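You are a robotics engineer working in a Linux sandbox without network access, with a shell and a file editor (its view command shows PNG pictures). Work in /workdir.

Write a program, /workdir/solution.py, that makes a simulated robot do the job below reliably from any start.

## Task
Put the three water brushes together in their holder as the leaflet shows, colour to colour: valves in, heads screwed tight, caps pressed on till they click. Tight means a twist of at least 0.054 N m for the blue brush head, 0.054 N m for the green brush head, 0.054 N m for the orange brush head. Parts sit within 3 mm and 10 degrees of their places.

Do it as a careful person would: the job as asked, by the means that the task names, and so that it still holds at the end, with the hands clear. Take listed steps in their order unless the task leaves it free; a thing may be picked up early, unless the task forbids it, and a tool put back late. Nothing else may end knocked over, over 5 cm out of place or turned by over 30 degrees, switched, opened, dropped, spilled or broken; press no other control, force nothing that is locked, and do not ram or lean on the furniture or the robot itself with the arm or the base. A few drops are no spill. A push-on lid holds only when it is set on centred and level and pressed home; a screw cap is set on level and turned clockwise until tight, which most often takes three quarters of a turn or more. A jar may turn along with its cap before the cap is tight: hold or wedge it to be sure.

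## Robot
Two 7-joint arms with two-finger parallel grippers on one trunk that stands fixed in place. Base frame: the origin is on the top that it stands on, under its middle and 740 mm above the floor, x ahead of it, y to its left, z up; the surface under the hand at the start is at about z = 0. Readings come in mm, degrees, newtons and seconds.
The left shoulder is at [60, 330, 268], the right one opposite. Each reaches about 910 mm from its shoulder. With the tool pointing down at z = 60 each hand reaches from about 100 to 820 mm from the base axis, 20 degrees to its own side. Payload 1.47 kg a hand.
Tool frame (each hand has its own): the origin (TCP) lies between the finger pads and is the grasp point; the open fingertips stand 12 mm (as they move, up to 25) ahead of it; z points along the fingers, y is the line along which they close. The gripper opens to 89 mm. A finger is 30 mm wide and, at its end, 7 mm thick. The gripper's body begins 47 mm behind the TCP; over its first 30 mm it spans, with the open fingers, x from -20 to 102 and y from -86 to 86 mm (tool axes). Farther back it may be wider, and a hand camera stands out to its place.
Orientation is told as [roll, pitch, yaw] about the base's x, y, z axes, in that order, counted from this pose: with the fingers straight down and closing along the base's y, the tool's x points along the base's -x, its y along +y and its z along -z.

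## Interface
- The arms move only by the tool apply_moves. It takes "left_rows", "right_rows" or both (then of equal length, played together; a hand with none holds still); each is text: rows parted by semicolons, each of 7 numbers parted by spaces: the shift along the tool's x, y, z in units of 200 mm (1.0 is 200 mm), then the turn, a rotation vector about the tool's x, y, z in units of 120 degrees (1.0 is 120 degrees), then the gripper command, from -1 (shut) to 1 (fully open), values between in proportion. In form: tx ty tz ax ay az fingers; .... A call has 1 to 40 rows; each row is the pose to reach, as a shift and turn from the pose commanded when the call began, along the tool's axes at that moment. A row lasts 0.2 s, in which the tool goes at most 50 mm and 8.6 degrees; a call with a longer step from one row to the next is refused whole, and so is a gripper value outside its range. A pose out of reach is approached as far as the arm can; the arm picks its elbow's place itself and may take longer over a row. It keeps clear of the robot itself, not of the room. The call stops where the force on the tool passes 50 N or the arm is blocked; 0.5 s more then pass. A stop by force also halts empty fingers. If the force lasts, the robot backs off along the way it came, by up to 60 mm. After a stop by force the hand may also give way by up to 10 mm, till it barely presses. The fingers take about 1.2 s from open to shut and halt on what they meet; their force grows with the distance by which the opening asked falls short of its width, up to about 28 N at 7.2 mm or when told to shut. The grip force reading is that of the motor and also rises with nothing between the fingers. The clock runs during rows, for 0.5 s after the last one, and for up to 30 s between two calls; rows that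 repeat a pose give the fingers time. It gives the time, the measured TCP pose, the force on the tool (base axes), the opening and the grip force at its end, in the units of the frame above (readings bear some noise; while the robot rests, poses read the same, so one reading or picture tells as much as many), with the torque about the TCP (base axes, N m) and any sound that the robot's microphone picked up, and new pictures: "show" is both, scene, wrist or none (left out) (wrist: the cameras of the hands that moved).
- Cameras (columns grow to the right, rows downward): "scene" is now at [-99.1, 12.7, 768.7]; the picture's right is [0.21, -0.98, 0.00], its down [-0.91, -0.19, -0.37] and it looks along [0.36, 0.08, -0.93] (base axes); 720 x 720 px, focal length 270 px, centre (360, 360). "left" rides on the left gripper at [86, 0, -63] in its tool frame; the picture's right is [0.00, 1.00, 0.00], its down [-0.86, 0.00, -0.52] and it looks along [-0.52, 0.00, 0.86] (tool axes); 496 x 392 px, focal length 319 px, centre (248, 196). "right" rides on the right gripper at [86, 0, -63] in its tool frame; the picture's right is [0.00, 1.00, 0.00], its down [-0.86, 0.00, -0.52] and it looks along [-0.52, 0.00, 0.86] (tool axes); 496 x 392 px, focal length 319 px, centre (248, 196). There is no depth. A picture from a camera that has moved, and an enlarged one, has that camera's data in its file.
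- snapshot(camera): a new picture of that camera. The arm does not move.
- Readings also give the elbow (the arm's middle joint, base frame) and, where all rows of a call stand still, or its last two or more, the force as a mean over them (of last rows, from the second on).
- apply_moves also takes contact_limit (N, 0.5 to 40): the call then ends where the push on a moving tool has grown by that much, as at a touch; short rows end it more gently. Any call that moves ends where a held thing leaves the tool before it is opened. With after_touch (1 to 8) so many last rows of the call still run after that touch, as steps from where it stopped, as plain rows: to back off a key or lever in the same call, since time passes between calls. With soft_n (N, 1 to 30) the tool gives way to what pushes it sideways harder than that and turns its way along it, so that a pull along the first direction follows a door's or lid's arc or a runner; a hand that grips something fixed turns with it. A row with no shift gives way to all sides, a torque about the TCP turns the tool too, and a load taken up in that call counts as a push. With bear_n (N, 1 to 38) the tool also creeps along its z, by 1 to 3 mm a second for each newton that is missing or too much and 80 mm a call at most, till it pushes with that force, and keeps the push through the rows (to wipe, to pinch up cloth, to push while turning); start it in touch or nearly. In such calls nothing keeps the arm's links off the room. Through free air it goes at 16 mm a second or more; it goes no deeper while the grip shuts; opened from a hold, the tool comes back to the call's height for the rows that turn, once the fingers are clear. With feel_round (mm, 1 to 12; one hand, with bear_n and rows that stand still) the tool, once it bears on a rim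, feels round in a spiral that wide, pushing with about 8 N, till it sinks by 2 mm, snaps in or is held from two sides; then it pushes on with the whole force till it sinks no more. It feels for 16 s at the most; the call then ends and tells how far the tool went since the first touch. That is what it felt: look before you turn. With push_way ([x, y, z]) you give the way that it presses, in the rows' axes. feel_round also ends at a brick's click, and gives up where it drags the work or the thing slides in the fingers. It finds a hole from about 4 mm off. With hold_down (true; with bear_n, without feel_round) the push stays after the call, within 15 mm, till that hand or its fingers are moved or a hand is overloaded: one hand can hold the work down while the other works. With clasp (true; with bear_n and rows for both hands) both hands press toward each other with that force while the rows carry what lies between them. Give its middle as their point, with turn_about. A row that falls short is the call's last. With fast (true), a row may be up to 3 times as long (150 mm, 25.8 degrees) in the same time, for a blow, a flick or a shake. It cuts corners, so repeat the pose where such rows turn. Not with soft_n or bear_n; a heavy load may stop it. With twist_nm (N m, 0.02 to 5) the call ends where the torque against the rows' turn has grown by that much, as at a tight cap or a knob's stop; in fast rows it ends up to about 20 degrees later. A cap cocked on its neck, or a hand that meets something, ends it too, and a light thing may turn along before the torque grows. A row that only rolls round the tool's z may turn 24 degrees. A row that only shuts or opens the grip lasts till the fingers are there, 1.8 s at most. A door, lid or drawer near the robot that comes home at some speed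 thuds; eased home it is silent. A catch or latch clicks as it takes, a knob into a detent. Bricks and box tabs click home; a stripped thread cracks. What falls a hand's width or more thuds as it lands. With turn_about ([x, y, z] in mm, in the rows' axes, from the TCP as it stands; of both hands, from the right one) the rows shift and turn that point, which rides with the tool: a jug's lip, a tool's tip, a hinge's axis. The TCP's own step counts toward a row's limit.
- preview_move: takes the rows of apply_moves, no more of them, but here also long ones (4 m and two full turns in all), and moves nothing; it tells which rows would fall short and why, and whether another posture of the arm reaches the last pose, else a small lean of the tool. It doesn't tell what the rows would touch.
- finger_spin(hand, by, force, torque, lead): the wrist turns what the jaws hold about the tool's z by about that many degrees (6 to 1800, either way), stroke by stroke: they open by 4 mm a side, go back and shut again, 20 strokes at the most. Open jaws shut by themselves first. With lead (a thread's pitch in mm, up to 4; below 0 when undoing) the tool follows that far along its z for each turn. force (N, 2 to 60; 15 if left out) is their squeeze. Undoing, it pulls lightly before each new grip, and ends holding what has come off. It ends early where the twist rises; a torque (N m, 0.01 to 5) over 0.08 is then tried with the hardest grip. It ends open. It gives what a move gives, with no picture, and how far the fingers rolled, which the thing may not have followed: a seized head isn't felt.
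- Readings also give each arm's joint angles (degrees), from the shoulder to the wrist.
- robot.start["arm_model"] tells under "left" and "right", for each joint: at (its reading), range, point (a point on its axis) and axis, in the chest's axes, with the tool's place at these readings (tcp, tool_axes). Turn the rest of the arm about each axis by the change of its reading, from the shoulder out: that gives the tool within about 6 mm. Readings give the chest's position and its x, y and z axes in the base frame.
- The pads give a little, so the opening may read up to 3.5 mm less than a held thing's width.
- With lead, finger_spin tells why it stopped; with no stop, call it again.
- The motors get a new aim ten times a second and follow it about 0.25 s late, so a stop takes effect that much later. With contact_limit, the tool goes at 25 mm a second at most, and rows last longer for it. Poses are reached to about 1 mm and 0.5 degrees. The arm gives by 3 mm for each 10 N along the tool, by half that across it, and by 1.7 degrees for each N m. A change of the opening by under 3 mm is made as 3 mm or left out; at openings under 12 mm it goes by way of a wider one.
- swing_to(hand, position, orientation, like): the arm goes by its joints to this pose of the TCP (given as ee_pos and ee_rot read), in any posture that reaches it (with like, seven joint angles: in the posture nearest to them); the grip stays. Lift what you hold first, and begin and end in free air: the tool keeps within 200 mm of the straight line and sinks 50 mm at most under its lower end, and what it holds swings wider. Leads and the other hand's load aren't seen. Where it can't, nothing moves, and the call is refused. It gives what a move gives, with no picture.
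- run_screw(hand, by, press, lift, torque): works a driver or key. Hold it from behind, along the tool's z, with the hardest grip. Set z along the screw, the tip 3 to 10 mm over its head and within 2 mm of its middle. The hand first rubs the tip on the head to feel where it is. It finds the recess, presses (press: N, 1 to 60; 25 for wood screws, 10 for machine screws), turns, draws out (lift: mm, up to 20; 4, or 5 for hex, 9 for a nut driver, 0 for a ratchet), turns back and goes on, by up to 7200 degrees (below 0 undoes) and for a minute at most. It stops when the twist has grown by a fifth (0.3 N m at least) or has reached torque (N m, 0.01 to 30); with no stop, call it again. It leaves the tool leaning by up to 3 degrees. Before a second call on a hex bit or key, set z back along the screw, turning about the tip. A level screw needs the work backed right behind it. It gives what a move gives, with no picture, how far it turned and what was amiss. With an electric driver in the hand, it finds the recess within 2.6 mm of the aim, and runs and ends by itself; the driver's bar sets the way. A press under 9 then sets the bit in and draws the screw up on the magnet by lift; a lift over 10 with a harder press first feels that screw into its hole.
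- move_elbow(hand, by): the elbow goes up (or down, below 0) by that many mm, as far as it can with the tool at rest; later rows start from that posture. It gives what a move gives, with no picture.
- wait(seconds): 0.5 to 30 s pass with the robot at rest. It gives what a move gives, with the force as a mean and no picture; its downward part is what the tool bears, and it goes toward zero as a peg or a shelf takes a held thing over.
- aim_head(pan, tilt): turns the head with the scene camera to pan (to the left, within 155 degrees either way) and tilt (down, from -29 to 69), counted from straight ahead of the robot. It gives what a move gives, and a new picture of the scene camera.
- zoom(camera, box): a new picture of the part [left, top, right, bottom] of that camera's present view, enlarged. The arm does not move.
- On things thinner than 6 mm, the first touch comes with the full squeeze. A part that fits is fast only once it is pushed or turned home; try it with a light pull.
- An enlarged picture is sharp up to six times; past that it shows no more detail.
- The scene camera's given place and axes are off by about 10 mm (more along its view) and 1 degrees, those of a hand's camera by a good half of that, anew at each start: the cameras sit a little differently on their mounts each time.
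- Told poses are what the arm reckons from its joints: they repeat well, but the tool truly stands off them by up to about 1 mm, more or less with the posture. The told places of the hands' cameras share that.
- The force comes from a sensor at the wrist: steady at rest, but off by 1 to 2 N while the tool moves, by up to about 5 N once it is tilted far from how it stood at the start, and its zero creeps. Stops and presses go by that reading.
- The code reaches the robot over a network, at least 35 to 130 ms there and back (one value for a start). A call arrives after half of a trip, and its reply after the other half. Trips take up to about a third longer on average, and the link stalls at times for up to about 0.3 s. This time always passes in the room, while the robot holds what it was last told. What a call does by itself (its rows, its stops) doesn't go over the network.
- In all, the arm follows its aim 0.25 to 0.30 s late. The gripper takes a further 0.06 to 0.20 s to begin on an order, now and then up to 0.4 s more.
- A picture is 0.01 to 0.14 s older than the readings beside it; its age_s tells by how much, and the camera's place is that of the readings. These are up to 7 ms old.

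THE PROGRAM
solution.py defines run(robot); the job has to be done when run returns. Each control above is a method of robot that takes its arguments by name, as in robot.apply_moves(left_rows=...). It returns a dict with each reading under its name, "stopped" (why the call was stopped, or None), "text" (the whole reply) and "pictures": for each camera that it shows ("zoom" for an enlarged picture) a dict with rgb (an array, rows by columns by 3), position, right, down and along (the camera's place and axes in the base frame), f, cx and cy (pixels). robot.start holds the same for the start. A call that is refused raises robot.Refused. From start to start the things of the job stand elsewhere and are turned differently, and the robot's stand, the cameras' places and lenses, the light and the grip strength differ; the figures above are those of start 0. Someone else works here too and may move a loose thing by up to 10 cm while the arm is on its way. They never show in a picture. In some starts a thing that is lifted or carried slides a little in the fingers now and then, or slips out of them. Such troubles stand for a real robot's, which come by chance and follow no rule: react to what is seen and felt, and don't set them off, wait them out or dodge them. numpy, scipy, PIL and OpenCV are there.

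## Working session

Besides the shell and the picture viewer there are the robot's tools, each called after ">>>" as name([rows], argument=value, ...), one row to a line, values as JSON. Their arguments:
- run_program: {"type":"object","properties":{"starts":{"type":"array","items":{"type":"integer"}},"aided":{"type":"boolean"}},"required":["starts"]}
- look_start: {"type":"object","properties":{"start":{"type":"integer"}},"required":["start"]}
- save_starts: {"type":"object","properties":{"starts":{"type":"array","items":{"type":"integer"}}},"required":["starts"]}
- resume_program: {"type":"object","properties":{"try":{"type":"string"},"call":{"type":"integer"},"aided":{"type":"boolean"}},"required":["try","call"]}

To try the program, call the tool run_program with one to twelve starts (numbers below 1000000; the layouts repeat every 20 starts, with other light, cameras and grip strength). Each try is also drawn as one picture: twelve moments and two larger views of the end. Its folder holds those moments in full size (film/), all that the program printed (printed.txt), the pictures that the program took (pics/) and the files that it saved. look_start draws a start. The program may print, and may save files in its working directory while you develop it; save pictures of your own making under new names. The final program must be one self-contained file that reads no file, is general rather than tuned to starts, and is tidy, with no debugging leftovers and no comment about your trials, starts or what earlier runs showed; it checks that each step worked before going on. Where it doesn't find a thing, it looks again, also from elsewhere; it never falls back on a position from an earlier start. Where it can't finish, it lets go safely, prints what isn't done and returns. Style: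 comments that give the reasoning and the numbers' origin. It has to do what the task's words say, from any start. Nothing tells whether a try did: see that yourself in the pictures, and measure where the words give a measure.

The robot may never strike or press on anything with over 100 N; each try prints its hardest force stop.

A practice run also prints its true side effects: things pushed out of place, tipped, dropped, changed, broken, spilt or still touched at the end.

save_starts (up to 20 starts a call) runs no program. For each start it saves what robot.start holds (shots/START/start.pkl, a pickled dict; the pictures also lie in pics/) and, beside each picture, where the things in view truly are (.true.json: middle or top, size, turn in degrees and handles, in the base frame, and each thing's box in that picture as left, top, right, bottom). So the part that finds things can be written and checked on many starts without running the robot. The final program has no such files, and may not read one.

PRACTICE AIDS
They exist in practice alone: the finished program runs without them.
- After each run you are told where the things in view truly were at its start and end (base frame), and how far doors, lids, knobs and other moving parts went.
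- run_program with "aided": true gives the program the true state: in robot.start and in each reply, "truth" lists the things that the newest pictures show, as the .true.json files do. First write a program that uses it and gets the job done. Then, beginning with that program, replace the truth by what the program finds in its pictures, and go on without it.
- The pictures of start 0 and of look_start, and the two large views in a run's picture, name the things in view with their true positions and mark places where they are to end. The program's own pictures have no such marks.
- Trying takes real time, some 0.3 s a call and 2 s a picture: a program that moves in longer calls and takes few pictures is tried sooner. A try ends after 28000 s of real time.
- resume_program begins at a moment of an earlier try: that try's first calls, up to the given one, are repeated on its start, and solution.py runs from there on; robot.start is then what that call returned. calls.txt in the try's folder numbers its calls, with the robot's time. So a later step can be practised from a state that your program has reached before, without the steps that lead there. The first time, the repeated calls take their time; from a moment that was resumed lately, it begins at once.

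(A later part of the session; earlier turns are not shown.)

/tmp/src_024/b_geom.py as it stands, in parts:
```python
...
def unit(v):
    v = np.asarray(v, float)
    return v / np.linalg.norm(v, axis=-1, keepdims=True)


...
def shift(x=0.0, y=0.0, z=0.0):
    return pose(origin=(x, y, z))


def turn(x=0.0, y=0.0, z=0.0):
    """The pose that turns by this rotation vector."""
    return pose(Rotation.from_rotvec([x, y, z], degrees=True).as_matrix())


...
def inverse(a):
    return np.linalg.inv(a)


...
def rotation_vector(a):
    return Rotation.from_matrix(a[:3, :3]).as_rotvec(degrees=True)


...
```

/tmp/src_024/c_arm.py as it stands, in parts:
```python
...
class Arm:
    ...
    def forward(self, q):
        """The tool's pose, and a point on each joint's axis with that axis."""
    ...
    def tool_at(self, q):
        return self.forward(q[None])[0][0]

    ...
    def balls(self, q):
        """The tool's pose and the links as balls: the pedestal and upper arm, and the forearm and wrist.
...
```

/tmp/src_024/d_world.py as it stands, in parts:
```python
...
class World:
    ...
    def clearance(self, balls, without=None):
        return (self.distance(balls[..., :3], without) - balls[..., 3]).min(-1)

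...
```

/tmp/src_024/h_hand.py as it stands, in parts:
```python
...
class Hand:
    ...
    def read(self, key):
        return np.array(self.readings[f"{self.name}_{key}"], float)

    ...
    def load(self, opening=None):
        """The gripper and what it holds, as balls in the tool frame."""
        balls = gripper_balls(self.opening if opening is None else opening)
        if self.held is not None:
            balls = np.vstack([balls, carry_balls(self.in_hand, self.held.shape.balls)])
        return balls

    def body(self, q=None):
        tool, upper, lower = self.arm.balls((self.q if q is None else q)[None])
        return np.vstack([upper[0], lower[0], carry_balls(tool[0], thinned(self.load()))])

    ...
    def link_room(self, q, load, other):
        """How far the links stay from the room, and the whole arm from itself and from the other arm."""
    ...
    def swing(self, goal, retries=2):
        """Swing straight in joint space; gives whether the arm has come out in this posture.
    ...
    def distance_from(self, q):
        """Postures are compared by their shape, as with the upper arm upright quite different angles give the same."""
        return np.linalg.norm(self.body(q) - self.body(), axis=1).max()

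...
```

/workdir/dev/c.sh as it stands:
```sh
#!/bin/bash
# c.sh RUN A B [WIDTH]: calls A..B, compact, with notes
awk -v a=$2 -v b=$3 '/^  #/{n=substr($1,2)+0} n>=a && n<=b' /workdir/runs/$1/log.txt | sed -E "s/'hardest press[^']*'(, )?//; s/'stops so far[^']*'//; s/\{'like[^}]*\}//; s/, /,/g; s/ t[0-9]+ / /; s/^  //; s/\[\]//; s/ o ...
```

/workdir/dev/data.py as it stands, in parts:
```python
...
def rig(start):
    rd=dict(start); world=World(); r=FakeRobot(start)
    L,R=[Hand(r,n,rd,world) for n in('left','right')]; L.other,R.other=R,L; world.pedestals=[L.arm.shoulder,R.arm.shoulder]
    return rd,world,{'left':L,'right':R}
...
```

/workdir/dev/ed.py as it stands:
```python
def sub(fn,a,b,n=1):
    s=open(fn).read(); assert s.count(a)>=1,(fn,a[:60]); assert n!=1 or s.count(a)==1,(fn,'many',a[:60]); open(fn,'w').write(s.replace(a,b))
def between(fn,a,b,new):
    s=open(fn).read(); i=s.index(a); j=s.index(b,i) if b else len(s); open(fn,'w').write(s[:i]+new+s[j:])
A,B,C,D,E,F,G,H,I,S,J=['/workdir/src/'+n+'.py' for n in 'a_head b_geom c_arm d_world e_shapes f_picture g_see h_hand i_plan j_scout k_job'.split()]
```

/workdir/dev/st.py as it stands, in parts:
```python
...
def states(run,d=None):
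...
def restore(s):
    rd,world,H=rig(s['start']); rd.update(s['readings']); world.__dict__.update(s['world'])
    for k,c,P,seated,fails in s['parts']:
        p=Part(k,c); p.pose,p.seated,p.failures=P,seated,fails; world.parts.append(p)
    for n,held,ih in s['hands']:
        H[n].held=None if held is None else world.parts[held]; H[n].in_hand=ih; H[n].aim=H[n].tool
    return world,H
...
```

```bash
cd /workdir; export OMP_NUM_THREADS=1; grep "#107[78] " runs/024_start20/log.txt | grep -o "like[^}]*"; cat > /tmp/q2.py <<'E'
exec(open('/workdir/dev/st.py').read())
S=[s for s in states('024_start20') if s['what']=='aside']; s=S[-1]; print(s['call'])
w,H=restore(s); h=H['left']; print('walls',w.walls,'elbow read',s['readings']['left_elbow'])
calls=[]
with open('/workdir/runs/024_start20/calls.pkl','rb') as f:
    for n in range(1079):
        c=pickle.load(f)
        if n>=1077: calls.append(c)
a=np.radians(calls[0][2]['left_joint angles']); b=np.radians(calls[1][1]['like']); print(calls[1][1], calls[1][2]['t']-calls[0][2]['t']); print(calls[1][2]['text'][:420])
for q in list(np.linspace(a,b,5))+[h.q]:
    t,up,lo=h.arm.balls(q[None]); _,pts,_=h.arm.forward(q[None])
    print(np.degrees(q).round(),'tcp',t[0,:3,3].round(),'elbow',pts[0,3].round(),'wrist',pts[0,5].round(),'max y lo',(lo[0,:,1]+lo[0,:,3]).max().round(),'up',(up[0,:,1]+up[0,:,3]).max().round(),'clear',w.clearance(lo).round(),'link',h.link_room(q[None],h.load(),h.other.body()).round())
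E
python /tmp/q2.py
```

```text
like': [27.1, -3.1, -2.9, 116.9, -1.8, 91.0, 113.5]
like': [44.9, -2.4, -53.1, 146.9, 45.8, 96.0, 30.1]
1078
walls [638. 484.] elbow read [32.1, 363.9, 561.9]
{'hand': 'left', 'position': [270.00198942301336, 173.57657636530405, 189.27794239374947], 'orientation': [-11.777549030380158, -73.26869427145785, -110.68542494169996], 'like': [44.9308168063238, -2.415690979921166, -53.09663408253196, 146.93577912548508, 45.79718860581322, 96.03242782737759, 30.105544222261262]} 2.599999999999909
t: 2054.9
left_ee_pos: [305.0, 201.3, 191.0]
left_ee_rot: [-21.2, -22.7, -105.9]
left_contact_force: [0.5, -0.5, -0.4]
left_torque: [0.02, 0.14, -0.11]
left_grip_width: 20.9
left_grasp_force: 28.3
left_joint angles: [30.0, -17.7, -17.4, 141.2, 15.6, 79.1, 78.1]
left_elbow: [32.1, 363.9, 561.9]
right_ee_pos: [310.2, -339.7, 480.1]
right_ee_rot: [0.1, 0.0, 179.9]
right_contact_force: [-0.3, -0.3, -1.9]
right_torque: [0
[ 27.  -3.  -3. 117.  -2.  91. 114.] tcp [380. 195. 240.] elbow [ 94. 315. 563.] wrist [409. 174. 496.] max y lo 415.0 up 425.0 clear [69.] link [39.]
[ 32.  -3. -16. 124.  10.  92.  93.] tcp [334. 204. 207.] elbow [ 98. 323. 563.] wrist [417. 229. 450.] max y lo 425.0 up 424.0 clear [51.] link [29.]
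[ 36.  -3. -28. 132.  22.  94.  72.] tcp [297. 200. 189.] elbow [101. 331. 563.] wrist [411. 283. 405.] max y lo 434.0 up 422.0 clear [14.] link [14.]
[ 41.  -3. -41. 139.  34.  95.  51.] tcp [274. 187. 185.] elbow [103. 339. 563.] wrist [391. 333. 363.] max y lo 442.0 up 420.0 clear [18.] link [12.]
[ 45.  -2. -53. 147.  46.  96.  30.] tcp [270. 174. 189.] elbow [103. 346. 562.] wrist [360. 375. 324.] max y lo 450.0 up 418.0 clear [33.] link [4.]
[ 30. -18. -17. 141.  16.  79.  78.] tcp [305. 201. 191.] elbow [ 32. 364. 562.] wrist [347. 277. 434.] max y lo 467.0 up 432.0 clear [17.] link [-13.]
```

```bash
cd /workdir; export OMP_NUM_THREADS=1; cat > dev/t29.py <<'E'
# how far from 'like' do swings end?
exec(open('/workdir/dev/data.py').read())
import sys
rows=[]
for d in sorted(sum([glob.glob('/workdir/runs/'+g) for g in sys.argv[1:]],[])):
    rd=None
    with open(d+'/calls.pkl','rb') as f:
        n=-1
        while True:
            try: name,kw,r=pickle.load(f)
            except Exception: break
            n+=1
            if rd is None:
                for p in r['pictures'].values(): p['rgb']=cv2.imdecode(p['rgb'],1)
                rd,w,H=rig(r); w.floor=0; continue
            if isinstance(r,dict):
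                if name=='swing_to':
                    h=H[kw['hand']]; q0=h.q; t0=rd['t']; rd.update(r); like=np.radians(kw['like'])
                    rows.append(dict(d=os.path.basename(d),n=n,h=h.name,q0=q0,like=like,q=h.q,dist=h.distance_from(like),stopped=bool(r['stopped']),dt=r['t']-t0,text=r['text'],el=np.linalg.norm(h.arm.forward(np.array([h.q,like]))[1][:,3].T@[1,-1])))
                rd.update(r)
pickle.dump(rows,open('/tmp/swings.pkl','wb'))
D=np.array([r['dist'] for r in rows]); print(len(D),np.percentile(D,[50,75,90,97,99,99.7,100]).round())
I=lambda q:np.degrees(q).round().astype(int).tolist()
for r in sorted(rows,key=lambda r:-r['dist'])[:22]: print(r['d'][2:],r['n'],r['h'][0],round(r['dist']),'S'*r['stopped'],I(r['q0']),I(r['like']),I(r['q']-r['like']))
E
python dev/t29.py '024*' '021*' '018_start[056]' | tr -d ' ' 
```

```text
2526[2.3.5.8.12.18.218.]
4_start22892l218S[-5,31,58,124,-10,83,-152][-10,9,37,102,11,115,-67][-4,7,21,24,-10,-34,-71]
4_start201078l187S[27,-3,-3,117,-2,91,114][45,-2,-53,147,46,96,30][-15,-15,36,-6,-30,-17,48]
8_start5187r183[81,-52,68,141,-34,129,-20][92,-55,80,152,-41,123,-27][14,35,-13,-5,1,23,29]
8_start5353l179[-3,-34,0,105,0,110,-2][13,-57,35,117,-35,113,-154][42,19,-13,-4,-12,23,24]
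8_start0428r126[20,-27,12,45,0,149,-119][31,-42,39,45,15,128,-135][26,22,35,-1,-42,3,26]
4_start20410r117[62,-55,16,76,25,123,-72][93,-57,44,81,27,124,-115][21,17,8,2,-16,-8,19]
4_start22723l93S[29,8,29,130,-11,57,-12][9,15,62,132,-8,54,-147][3,-17,-9,13,15,-18,39]
1_start10568r18[-14,-51,-26,131,-110,-6,94][-16,-57,-35,139,-146,-44,126][-4,2,0,1,5,-2,-5]
4_start20620r18[98,-54,29,92,-16,128,48][97,-43,16,152,-30,104,128][-5,-1,4,0,1,-2,-2]
4_start21990l16[87,-7,-65,132,39,88,50][64,24,-76,135,59,117,18][-2,-3,2,0,-1,-2,1]
8_start0608r16[40,-55,16,133,-21,116,106][82,-51,23,148,-30,104,113][-4,-1,2,0,1,-1,-2]
4_start20357l15[-18,-46,24,170,50,89,-58][-36,-49,20,170,65,98,-133][4,1,-3,0,-1,-3,1]
4_start21177r15[77,7,-7,133,-34,13,5][97,0,-29,107,-41,66,3][-22,0,22,0,0,0,0]
8_start0341l15[-29,-23,38,141,26,81,43][-49,-43,39,172,74,97,34][4,1,-3,0,-1,-3,1]
4_start20741l15[5,-15,39,137,106,68,-30][-18,-29,53,138,120,100,-25][4,2,-3,0,-2,-3,-1]
8_start0607r14[4,-57,5,116,-15,129,104][43,-54,14,132,-22,117,109][-3,-1,2,0,1,-1,-2]
4_start20636r14[88,-15,21,170,-38,66,156][92,-46,19,161,-29,95,128][-3,-1,3,0,1,-1,-2]
1_start1033l14[18,-34,30,153,23,81,-16][19,-41,38,153,29,83,-138][3,2,-3,0,-2,-1,2]
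1_start10329l13[69,-7,-14,142,55,60,-118][83,2,-38,153,95,47,-147][-19,0,19,0,0,-1,0]
8_start0609r13[78,-52,26,148,-29,103,111][83,-48,27,161,-25,92,124][-3,-1,3,0,1,-1,-2]
8_start094l13[-1,-3,-1,45,0,145,-2][39,2,1,82,8,107,-51][-19,0,20,0,0,0,0]
4_start20621r13[92,-45,20,152,-29,103,126][97,-36,17,162,-28,91,139][-4,-1,4,0,1,-1,-2]
```

```bash
cd /workdir; export OMP_NUM_THREADS=1; python dev/t29.py '00*' '01*' '02*' 2>&1 | head -1; cat > /tmp/q3.py <<'E'
exec(open('/workdir/dev/st.py').read())
rows=pickle.load(open('/tmp/swings.pkl','rb'))
st=pickle.load(open('/workdir/runs/024_start20/calls.pkl','rb'))[2]
for p in st['pictures'].values(): p['rgb']=cv2.imdecode(p['rgb'],1)
rd,w,H=rig(st)
I=lambda q:np.degrees(q).round().astype(int).tolist()
for r in rows:
    if r['stopped']:
        a=H[r['h']].arm; path=np.linspace(r['q0'],r['like'],101); T=a.forward(path)[0]; t=a.tool_at(r['q'])
        dp=np.linalg.norm(T[:,:3,3]-t[:3,3],axis=1); dr=np.array([np.linalg.norm(rotation_vector(inverse(x)@t)) for x in T]); k=(dp+3*dr).argmin(); kq=np.linalg.norm(path-r['q'],axis=1).argmin()
        print(r['d'],r['n'],'dt %.1f'%r['dt'],'total',I(r['like']-r['q0']),'at',kq,'dev',I(r['q']-path[kq]),'| pose at',k,'dp %.0f dr %.0f'%(dp[k],dr[k]),[l for l in r['text'].split('\n') if 'stopped' in l][0][:70])
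ok=[r for r in rows if not r['stopped']]
x=np.array([np.degrees(np.abs(r['like']-r['q0'])).max() for r in ok]); y=np.array([r['dt'] for r in ok])
for lo in (0,10,20,40,60,90,120): 
    m=(x>=lo)&(x<lo+10); print(lo,m.sum(),np.percentile(y[m],[0,10,50,90]).round(1) if m.any() else '')
E
python /tmp/q3.py | tr -s ' '
```

```text
Traceback (most recent call last):
024_start20 1078 dt 2.6 total [18, 1, -50, 30, 48, 5, -83] at 40 dev [-4, -15, 6, 12, -2, -14, -2] | pose at 44 dp 1 dr 16 stopped (left hand): the arm was blocked (forearm on something outside
024_start22 723 dt 2.7 total [-20, 8, 34, 3, 3, -3, -136] at 71 dev [-3, -14, 0, 13, 16, -19, 0] | pose at 61 dp 1 dr 14 stopped (left hand): the held thing left the tool; the commanded pose 
024_start22 892 dt 2.6 total [-5, -23, -21, -21, 21, 32, 84] at 16 dev [-8, -12, 3, 6, 7, -6, 0] | pose at 25 dp 2 dr 10 stopped (left hand): the held thing left the tool; the commanded pose 
0 43 [0.9 1. 1.4 3.2]
10 76 [1. 1.1 1.2 2.5]
20 183 [1.2 1.3 1.5 3.1]
40 415 [1.5 1.7 1.9 3.9]
60 245 [1.9 2.1 2.3 3.6]
90 98 [2.5 2.6 2.9 4. ]
120 60 [3.1 3.3 3.6 5. ]
```

```bash
cd /workdir; export OMP_NUM_THREADS=1; cat > /tmp/q3.py <<'E'
exec(open('/workdir/dev/st.py').read())
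rows=pickle.load(open('/tmp/swings.pkl','rb'))
st=pickle.load(open('/workdir/runs/024_start20/calls.pkl','rb'))[2]
for p in st['pictures'].values(): p['rgb']=cv2.imdecode(p['rgb'],1)
rd,w,H=rig(st)
I=lambda q:np.degrees(q).round().astype(int).tolist()
for r in rows:
    if r['stopped']:
        a=H[r['h']].arm; path=np.linspace(r['q0'],r['like'],101); T=a.forward(path)[0]; t=a.tool_at(r['q'])
        way=inverse(T[0])@T[-1]; L=np.array([T[0]@shift(*way[:3,3]*s)@turn(*rotation_vector(way)*s) for s in np.linspace(0,1,101)])
        for nm,X in (('joint',T),('cart',L)):
            dp=np.linalg.norm(X[:,:3,3]-t[:3,3],axis=1); dr=np.array([np.linalg.norm(rotation_vector(inverse(x)@t)) for x in X])
            print(r['d'],r['n'],nm,'pos',dp.argmin(),dp.min().round(1),'rot',dr.argmin(),dr.min().round(1),'base rotvec',rotation_vector(t@inverse(X[dp.argmin()])).round())
        print([l for l in r['text'].split('\n') if 'stopped' in l][0][:300])
E
python /tmp/q3.py | tr -s ' '; grep -h "swing_.*stopped" runs/01*/log.txt | cut -c1-60; dev/c.sh 024_start22 891 894 170
```

```text
024_start20 1078 joint pos 44 1.2 rot 40 16.1 base rotvec [ -1. -16. -0.]
024_start20 1078 cart pos 70 25.2 rot 41 8.8 base rotvec [25. -6. -6.]
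stopped (left hand): the arm was blocked (forearm on something outside); the commanded pose is now the measured one
024_start22 723 joint pos 61 0.6 rot 61 14.4 base rotvec [-14. -4. 1.]
024_start22 723 cart pos 61 8.7 rot 61 10.7 base rotvec [-10. -4. 1.]
stopped (left hand): the held thing left the tool; the commanded pose is now the measured one
024_start22 892 joint pos 26 1.4 rot 23 9.5 base rotvec [-9. -5. -0.]
024_start22 892 cart pos 24 19.2 rot 25 11.1 base rotvec [-6. -9. 3.]
stopped (left hand): the held thing left the tool; the commanded pose is now the measured one
  #172 t370 swing_ l [205.2, 214.2, 96.4] [9.8, 42.2, 27.0] 
  #173 t374 swing_ l [229.7, 201.6, 118.1] [13.9, 39.5, 33.5
#891 apply_ l [220.8,76.9,82.9] [-0.1,45.1,-36.3] F [0.0,0.2,0.7] Tz -0.02 w 20.8 q [-5,31,58,124,-10,83,-152] 
#892 swing_ l [262.1,95.1,124.8] [15.1,35.5,-0.7] F [-0.3,0.2,1.1] Tz -0.02 w 0.0 q [-14,15,57,126,0,82,-138] stopped (left hand): the held thing left the tool; 
Setback: the blue cap has slipped out fingers
#893 apply_ l [260.4,95.1,123.2] [15.0,35.9,-1.2] F [-0.6,0.5,0.7] Tz -0.02 w 88.8 q [-13,16,58,126,0,82,-139] 
#894 swing_ l [382.0,202.0,377.8] [3.3,29.9,28.2] F [-0.6,0.9,0.6] Tz 0.03 w 88.8 q [-20,-5,28,97,18,113,-142] 
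```

```bash
cd /workdir; export OMP_NUM_THREADS=1; python dev/t29.py '01[5-8]*' '02[14]*' 2>&1 | head -1; sed -i "s/^        print(\[l for.*/        print('   tilt path',[round(180-tilt_of(x)) for x in T[::20]],'actual',round(180-tilt_of(t)),I(r['q0']),I(r['like']),I(r['q']),'dt',round(r['dt'],1))/" /tmp/q3.py; python /tmp/q3.py | grep -v " cart " | tr -s ' '; ls runs/023_start10/film | head -20; cat runs/023_start10/calls.txt
```

```text
6819 [  2.   3.   5.   8.  12.  20. 290.]
017_start0 172 joint pos 20 1.0 rot 21 0.3 base rotvec [ 0. -0. 0.]
 tilt path [45, 43, 41, 38, 36, 33] actual 43 [62, -11, -48, 162, 15, 66, -159] [46, -18, -26, 130, 3, 98, -97] [60, -13, -45, 155, 12, 72, -146] dt 3.0
017_start0 173 joint pos 14 11.7 rot 15 0.9 base rotvec [ 1. 0. -0.]
 tilt path [43, 41, 39, 36, 34, 31] actual 41 [60, -13, -45, 155, 12, 72, -146] [44, -16, -32, 123, 8, 97, -105] [60, -12, -43, 150, 13, 76, -138] dt 3.6
024_start20 1078 joint pos 44 1.2 rot 40 16.1 base rotvec [ -1. -16. -0.]
 tilt path [25, 33, 43, 53, 64, 74] actual 31 [27, -3, -3, 117, -2, 91, 114] [45, -2, -53, 147, 46, 96, 30] [30, -18, -17, 141, 16, 79, 78] dt 2.6
024_start22 723 joint pos 61 0.6 rot 61 14.4 base rotvec [-14. -4. 1.]
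 tilt path [14, 14, 14, 15, 15, 15] actual 3 [29, 8, 29, 130, -11, 57, -12] [9, 15, 62, 132, -8, 54, -147] [12, -1, 53, 145, 7, 36, -108] dt 2.7
024_start22 892 joint pos 26 1.4 rot 23 9.5 base rotvec [-9. -5. -0.]
 tilt path [45, 47, 48, 48, 48, 47] actual 38 [-5, 31, 58, 124, -10, 83, -152] [-10, 9, 37, 102, 11, 115, -67] [-14, 15, 57, 126, 0, 82, -138] dt 2.6
00_0s.png
01_0s.png
02_7s.png
03_7s.png
04_7s.png
05_7s.png
06_14s.png
07_14s.png
08_14s.png
09_14s.png
10_14s.png
11_14s.png
1 2.3 s apply_moves
2 4.8 s swing_to
3 7.3 s swing_to
4 8.3 s apply_moves
5 11.1 s swing_to
6 11.3 s snapshot
7 14.3 s swing_to
8 14.4 s snapshot
```

```bash
cd /workdir; export OMP_NUM_THREADS=1; cat > /tmp/q4.py <<'E'
exec(open('/workdir/dev/st.py').read())
rows=pickle.load(open('/tmp/swings.pkl','rb'))
st=pickle.load(open('/workdir/runs/024_start20/calls.pkl','rb'))[2]
for p in st['pictures'].values(): p['rgb']=cv2.imdecode(p['rgb'],1)
rd,w,H=rig(st)
ang=lambda a,b: np.degrees(np.arccos(np.clip(a@b,-1,1)))
for r in rows:
    if r['stopped']:
        a=H[r['h']].arm; path=np.linspace(r['q0'],r['like'],101); T=a.forward(path)[0]; t=a.tool_at(r['q'])
        k=np.linalg.norm(T[:,:3,3]-t[:3,3],axis=1).argmin()
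        z0,z1=T[0,:3,2],T[-1,:3,2]; s=np.linspace(0,1,101)[:,None]; Z=unit(z0*(1-s)+z1*s); d=ang(Z,t[:3,2]); 
        n=unit(np.cross(z0,z1)); Z2=np.array([turn(*n*ang(z0,z1)*x)[:3,:3]@z0 for x in s[:,0]]); d2=ang(Z2,t[:3,2])
        u=T[0,2,:3]; u1=T[-1,2,:3]; U=unit(u*(1-s)+u1*s); du=ang(U,t[2,:3])
        print(r['d'],r['n'],'k',k,'z: lerp',d.argmin(),d.min().round(1),'slerp',d2.argmin(),d2.min().round(1),'joint-vs-arc',ang(Z2[k],T[k,:3,2]).round(1),'| up in tool: lerp',du.argmin(),du.min().round(1),'joint-vs-arc',ang(U[k],T[k,2,:3]).round(1), 'up',u.round(2),t[2,:3].round(2),T[k,2,:3].round(2),u1.round(2))
E
python /tmp/q4.py | tr -s ' '
```

```text
017_start0 172 k 20 z: lerp 16 0.2 slerp 16 0.2 joint-vs-arc 0.9 | up in tool: lerp 18 2.9 joint-vs-arc 3.1 up [ 0.71 0. -0.7 ] [ 0.67 0.13 -0.73] [ 0.68 0.12 -0.73] [ 0.23 0.48 -0.84]
017_start0 173 k 14 z: lerp 12 0.6 slerp 12 0.6 joint-vs-arc 0.3 | up in tool: lerp 17 1.3 joint-vs-arc 0.8 up [ 0.67 0.13 -0.73] [ 0.64 0.18 -0.75] [ 0.64 0.17 -0.75] [ 0.38 0.35 -0.86]
024_start20 1078 k 44 z: lerp 37 5.3 slerp 35 5.3 joint-vs-arc 9.5 | up in tool: lerp 42 0.5 joint-vs-arc 16.7 up [ 0.19 -0.38 -0.91] [-0.39 -0.33 -0.86] [-0.42 -0.57 -0.71] [-0.96 -0.06 -0.28]
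024_start22 723 k 61 z: lerp 70 14.0 slerp 70 14.0 joint-vs-arc 0.5 | up in tool: lerp 59 0.1 joint-vs-arc 14.4 up [-0.25 -0.02 -0.97] [ 0.06 -0.01 -1. ] [ 0.07 0.24 -0.97] [ 0.26 0. -0.96]
024_start22 892 k 26 z: lerp 35 6.9 slerp 35 6.9 joint-vs-arc 2.5 | up in tool: lerp 26 0.1 joint-vs-arc 10.0 up [ 0.71 -0. -0.71] [ 0.58 0.21 -0.79] [ 0.65 0.34 -0.68] [-0.02 0.73 -0.68]
```

```bash
cd /workdir; export OMP_NUM_THREADS=1; python - <<'E'
exec(open('/workdir/dev/ed.py').read())
between(H,'''        The robot takes another way where the tool would stray''','''        if change > 0.01:''','''        The robot takes another way where the tool would stray 200 mm from its line or sag by 50 mm, and it
        tips a held thing evenly from the first slant to the last. So the way is halved till the pieces stay
        within half of those limits and 1.5 degrees of that slant. It is also halved if the robot refuses.
        """
        path, change = np.linspace(self.q, goal, 9), (np.abs(goal - self.q) * (1, 1, 1, 1, 1, 1, 0.4)).max()
        tools = self.arm.forward(path)[0]
        tcp, up = tools[:, :3, 3], tools[:, 2, :3]
        strays = np.linalg.norm(tcp - np.linspace(tcp[0], tcp[-1], 9), axis=1).max()
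        slants = np.degrees(np.linalg.norm(up - unit(np.linspace(up[0], up[-1], 9)), axis=1).max())
        if (change > 1.1 or strays > 100 or tcp[[0, -1], 2].min() - tcp[:, 2].min() > 25
                or (self.held is not None and slants > 1.5)):
            return self.swing(path[4], retries) and self.swing(goal, retries)
''')
E
dev/c.sh 024_start28 528 536 175 | grep -v "zoom\|stack"; echo; dev/c.sh 024_start29 340 347 175 | grep -v "zoom\|stack"; echo;  dev/c.sh 024_start21 119 126 150 | grep -v zoom; grep "look blue barrel" runs/024_start21/log.txt;  python dev/cases.py 024_start21 'look blue barrel'
```

```text
#528 apply_ r [327.5,15.4,125.1] [1.4,-61.8,118.8] F [1.2,-0.4,-0.4] Tz 0.14 w 20.3 q [30,12,-4,135,71,69,36] 
#529 apply_ r [327.8,15.9,122.9] [1.4,-61.8,118.8] F [1.1,-0.3,1.2] Tz 0.15 w 20.3 q [30,13,-4,135,71,69,35] {'contact_limit': 4.5} row 5 (right hand): the force on the tool c
* peck orange head offset=[1.4,0.0] height=12.4 heard=
#530 apply_ r [326.6,17.4,125.1] [1.4,-61.8,118.8] F [1.4,-0.5,-0.5] Tz 0.16 w 20.3 q [30,12,-4,135,72,69,36] 
#531 apply_ r [326.9,17.6,123.2] [1.4,-61.8,118.8] F [1.2,-0.8,0.7] Tz 0.14 w 20.3 q [30,13,-4,135,72,69,36] {'contact_limit': 4.5} row 4 (right hand): the force on the tool c
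* peck orange head offset=[-1.4,0.0] height=12.7 heard=
#532 apply_ r [329.1,16.5,125.2] [1.4,-61.8,118.8] F [1.2,-0.6,-0.6] Tz 0.13 w 20.3 q [30,12,-4,135,71,69,36] 
#533 apply_ r [329.3,16.7,123.0] [1.4,-61.8,118.8] F [1.2,-1.0,1.0] Tz 0.12 w 20.3 q [30,13,-4,135,71,69,36] {'contact_limit': 4.5} row 5 (right hand): the force on the tool c
* peck orange head offset=[0.7,1.21] height=12.5 heard=
#534 apply_ r [326.1,17.0,125.1] [1.4,-61.8,118.8] F [1.1,-0.3,-0.3] Tz 0.14 w 20.3 q [30,12,-4,135,72,69,36] 
#535 apply_ r [326.2,17.0,125.0] [1.4,-61.8,118.8] F [1.1,-0.4,-0.3] Tz 0.14 w 20.3 q [30,12,-4,135,72,69,36] 
Setback: the arm falls short of its aim
#536 apply_ r [327.6,15.9,166.7] [0.5,-59.5,119.4] F [0.9,-0.4,-0.1] Tz 0.11 w 20.3 q [31,5,-4,136,68,69,43] 
* aside orange head at=[135.74,119.26,9.96] axis=[0.7,-0.7,-0.14]

#340 apply_ l [374.8,79.0,138.0] [1.1,-46.5,139.2] F [-0.3,-0.3,-0.1] Tz -0.06 w 11.6 q [36,32,3,91,-1,103,0] {'contact_limit': 4.5} row 5 (left hand): the force on the tool c
* peck valve orange brush offset=[-0.45,0.78] height=10.5 heard=
#341 apply_ l [374.3,77.8,139.9] [1.1,-46.5,139.1] F [-0.3,-0.4,-0.8] Tz -0.06 w 11.6 q [37,32,3,91,-1,103,0] 
#342 apply_ l [374.9,77.5,137.9] [1.1,-46.5,139.2] F [-0.3,-0.2,-0.2] Tz -0.03 w 11.6 q [37,33,3,91,-1,103,0] {'contact_limit': 4.5} row 5 (left hand): the force on the tool c
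* peck valve orange brush offset=[0.45,-0.78] height=10.4 heard=
#343 apply_ l [375.6,78.5,140.0] [1.1,-46.5,139.2] F [-0.3,-0.5,-0.8] Tz -0.06 w 11.6 q [36,32,3,91,-1,103,0] 
#344 apply_ l [376.4,79.0,137.8] [1.1,-46.4,139.2] F [-0.2,-0.4,-0.3] Tz -0.06 w 11.6 q [36,32,3,91,-1,103,-1] {'contact_limit': 4.5} row 4 (left hand): the force on the tool 
* peck valve orange brush offset=[1.35,0.78] height=10.3 heard=
#345 apply_ l [373.3,79.3,140.0] [1.1,-46.5,139.1] F [-0.1,-0.4,-0.8] Tz -0.04 w 11.6 q [36,32,3,92,-1,103,0] 
#346 apply_ l [373.2,79.4,139.9] [1.1,-46.4,139.2] F [-0.1,-0.4,-1.0] Tz -0.03 w 11.6 q [36,32,3,92,-1,103,0] 
Setback: the arm falls short of its aim
#347 apply_ l [374.1,80.3,172.6] [1.3,-45.9,139.1] F [-0.3,-0.5,-1.0] Tz -0.07 w 11.6 q [36,29,3,90,-1,107,-1] 
* aside valve orange brush at=[155.0,-75.0,0.0] axis=[0.0,0.0,1.0]

#119 apply_ l [420.7,216.2,83.6] [0.0,15.1,31.8] F [-0.5,0.5,0.1] Tz 0.01 w 14.7 q [6,4,6,137,13,50,-145] 
* aside orange barrel at=[130.0,198.25,7.5] axis=[-0.0,-1.0,0.0]
#120 swing_ l [238.6,80.3,146.0] [9.2,-7.7,143.3] F [-0.5,0.5,-0.2] Tz 0.0 w 14.7 q [10,-26,37,150,29,61,-10] 
#121 swing_ l [129.9,138.3,83.1] [0.1,15.2,-90.0] F [-0.4,0.8,0.0] Tz -0.04 w 14.7 q [14,-56,67,164,45,72,126] 
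#122 apply_ l [129.6,138.2,42.8] [0.0,14.9,-90.1] F [-1.0,0.5,-0.1] Tz -0.05 w 14.7 q [17,-37,68,167,40,53,135] 
#123 apply_ l [130.2,138.8,28.4] [0.0,14.9,-90.1] F [-0.7,0.7,0.1] Tz -0.04 w 14.7 q [21,-26,62,169,29,43,143] {'contact_limit': 4} row 15 (left hand)
#124 apply_ l [130.2,138.8,28.4] [0.0,14.9,-90.1] F [-0.5,0.4,-0.1] Tz -0.04 w 25.3 q [21,-26,62,169,29,43,143] 
Setback: the arm would come too near to something
#125 apply_ l [130.6,138.5,48.3] [0.1,14.8,-90.1] F [-0.4,0.7,0.1] Tz -0.03 w 25.3 q [25,-32,58,168,30,50,142] 
#126 swing_ l [266.7,104.5,262.4] [-5.8,-1.1,-142.2] F [-0.5,0.5,0.2] Tz -0.01 w 25.3 q [12,-33,29,136,15,80,70] 
* look blue barrel support=[0.5] moved=[-0.94, 0.71, -0.61] turned=[0.07, -0.1, 0.85]
* look blue barrel support=[0.49] moved=[-1.17, 0.63, -0.78] turned=[0.08, -0.1, 1.13]
* look blue barrel support=[0.47] moved=[-1.08, 0.41, -0.14] turned=[0.05, 0.16, 0.56]
* look blue barrel support=[0.54] moved=[-1.16, 0.54, -0.79] turned=[0.0, -0.18, 1.1]
2
```

View /workdir/pics/m.png

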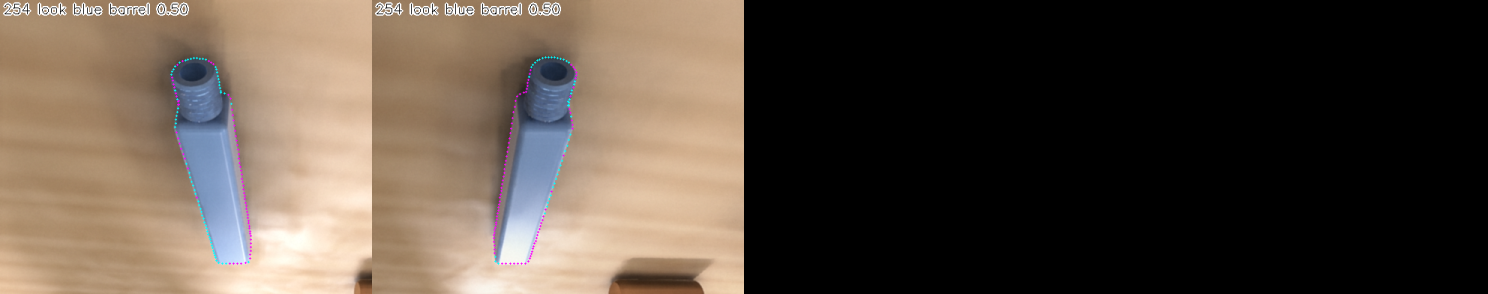

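```bash
cd /workdir; ls; wc -l src/*.py; cat build.sh
```

```text
__pycache__
build.sh
dev
pics
runs
shots
solution.py
src
start0
    17 src/a_head.py
    77 src/b_geom.py
   138 src/c_arm.py
    85 src/d_world.py
    94 src/e_shapes.py
   250 src/f_picture.py
   190 src/g_see.py
   341 src/h_hand.py
   239 src/i_plan.py
   164 src/j_scout.py
   444 src/k_job.py
  2039 total
#!/bin/bash
# build.sh final | dev [RUN CALL]
cd /workdir
if [ "$1" = final ]; then cat src/*.py > solution.py; else
 R=None; F=None
 if [ "$1" = fresh ]; then F="('/workdir/runs/$2',$3)"; elif [ -n "$2" ]; then R="('/workdir/runs/$2/calls.pkl',$3)"; fi
 (cat src/*.py $EXTRA; echo "REPLAY=$R"; echo "FRESH=$F"; cat dev/harness.py) > solution.py; fi
python -m py_compile solution.py
```

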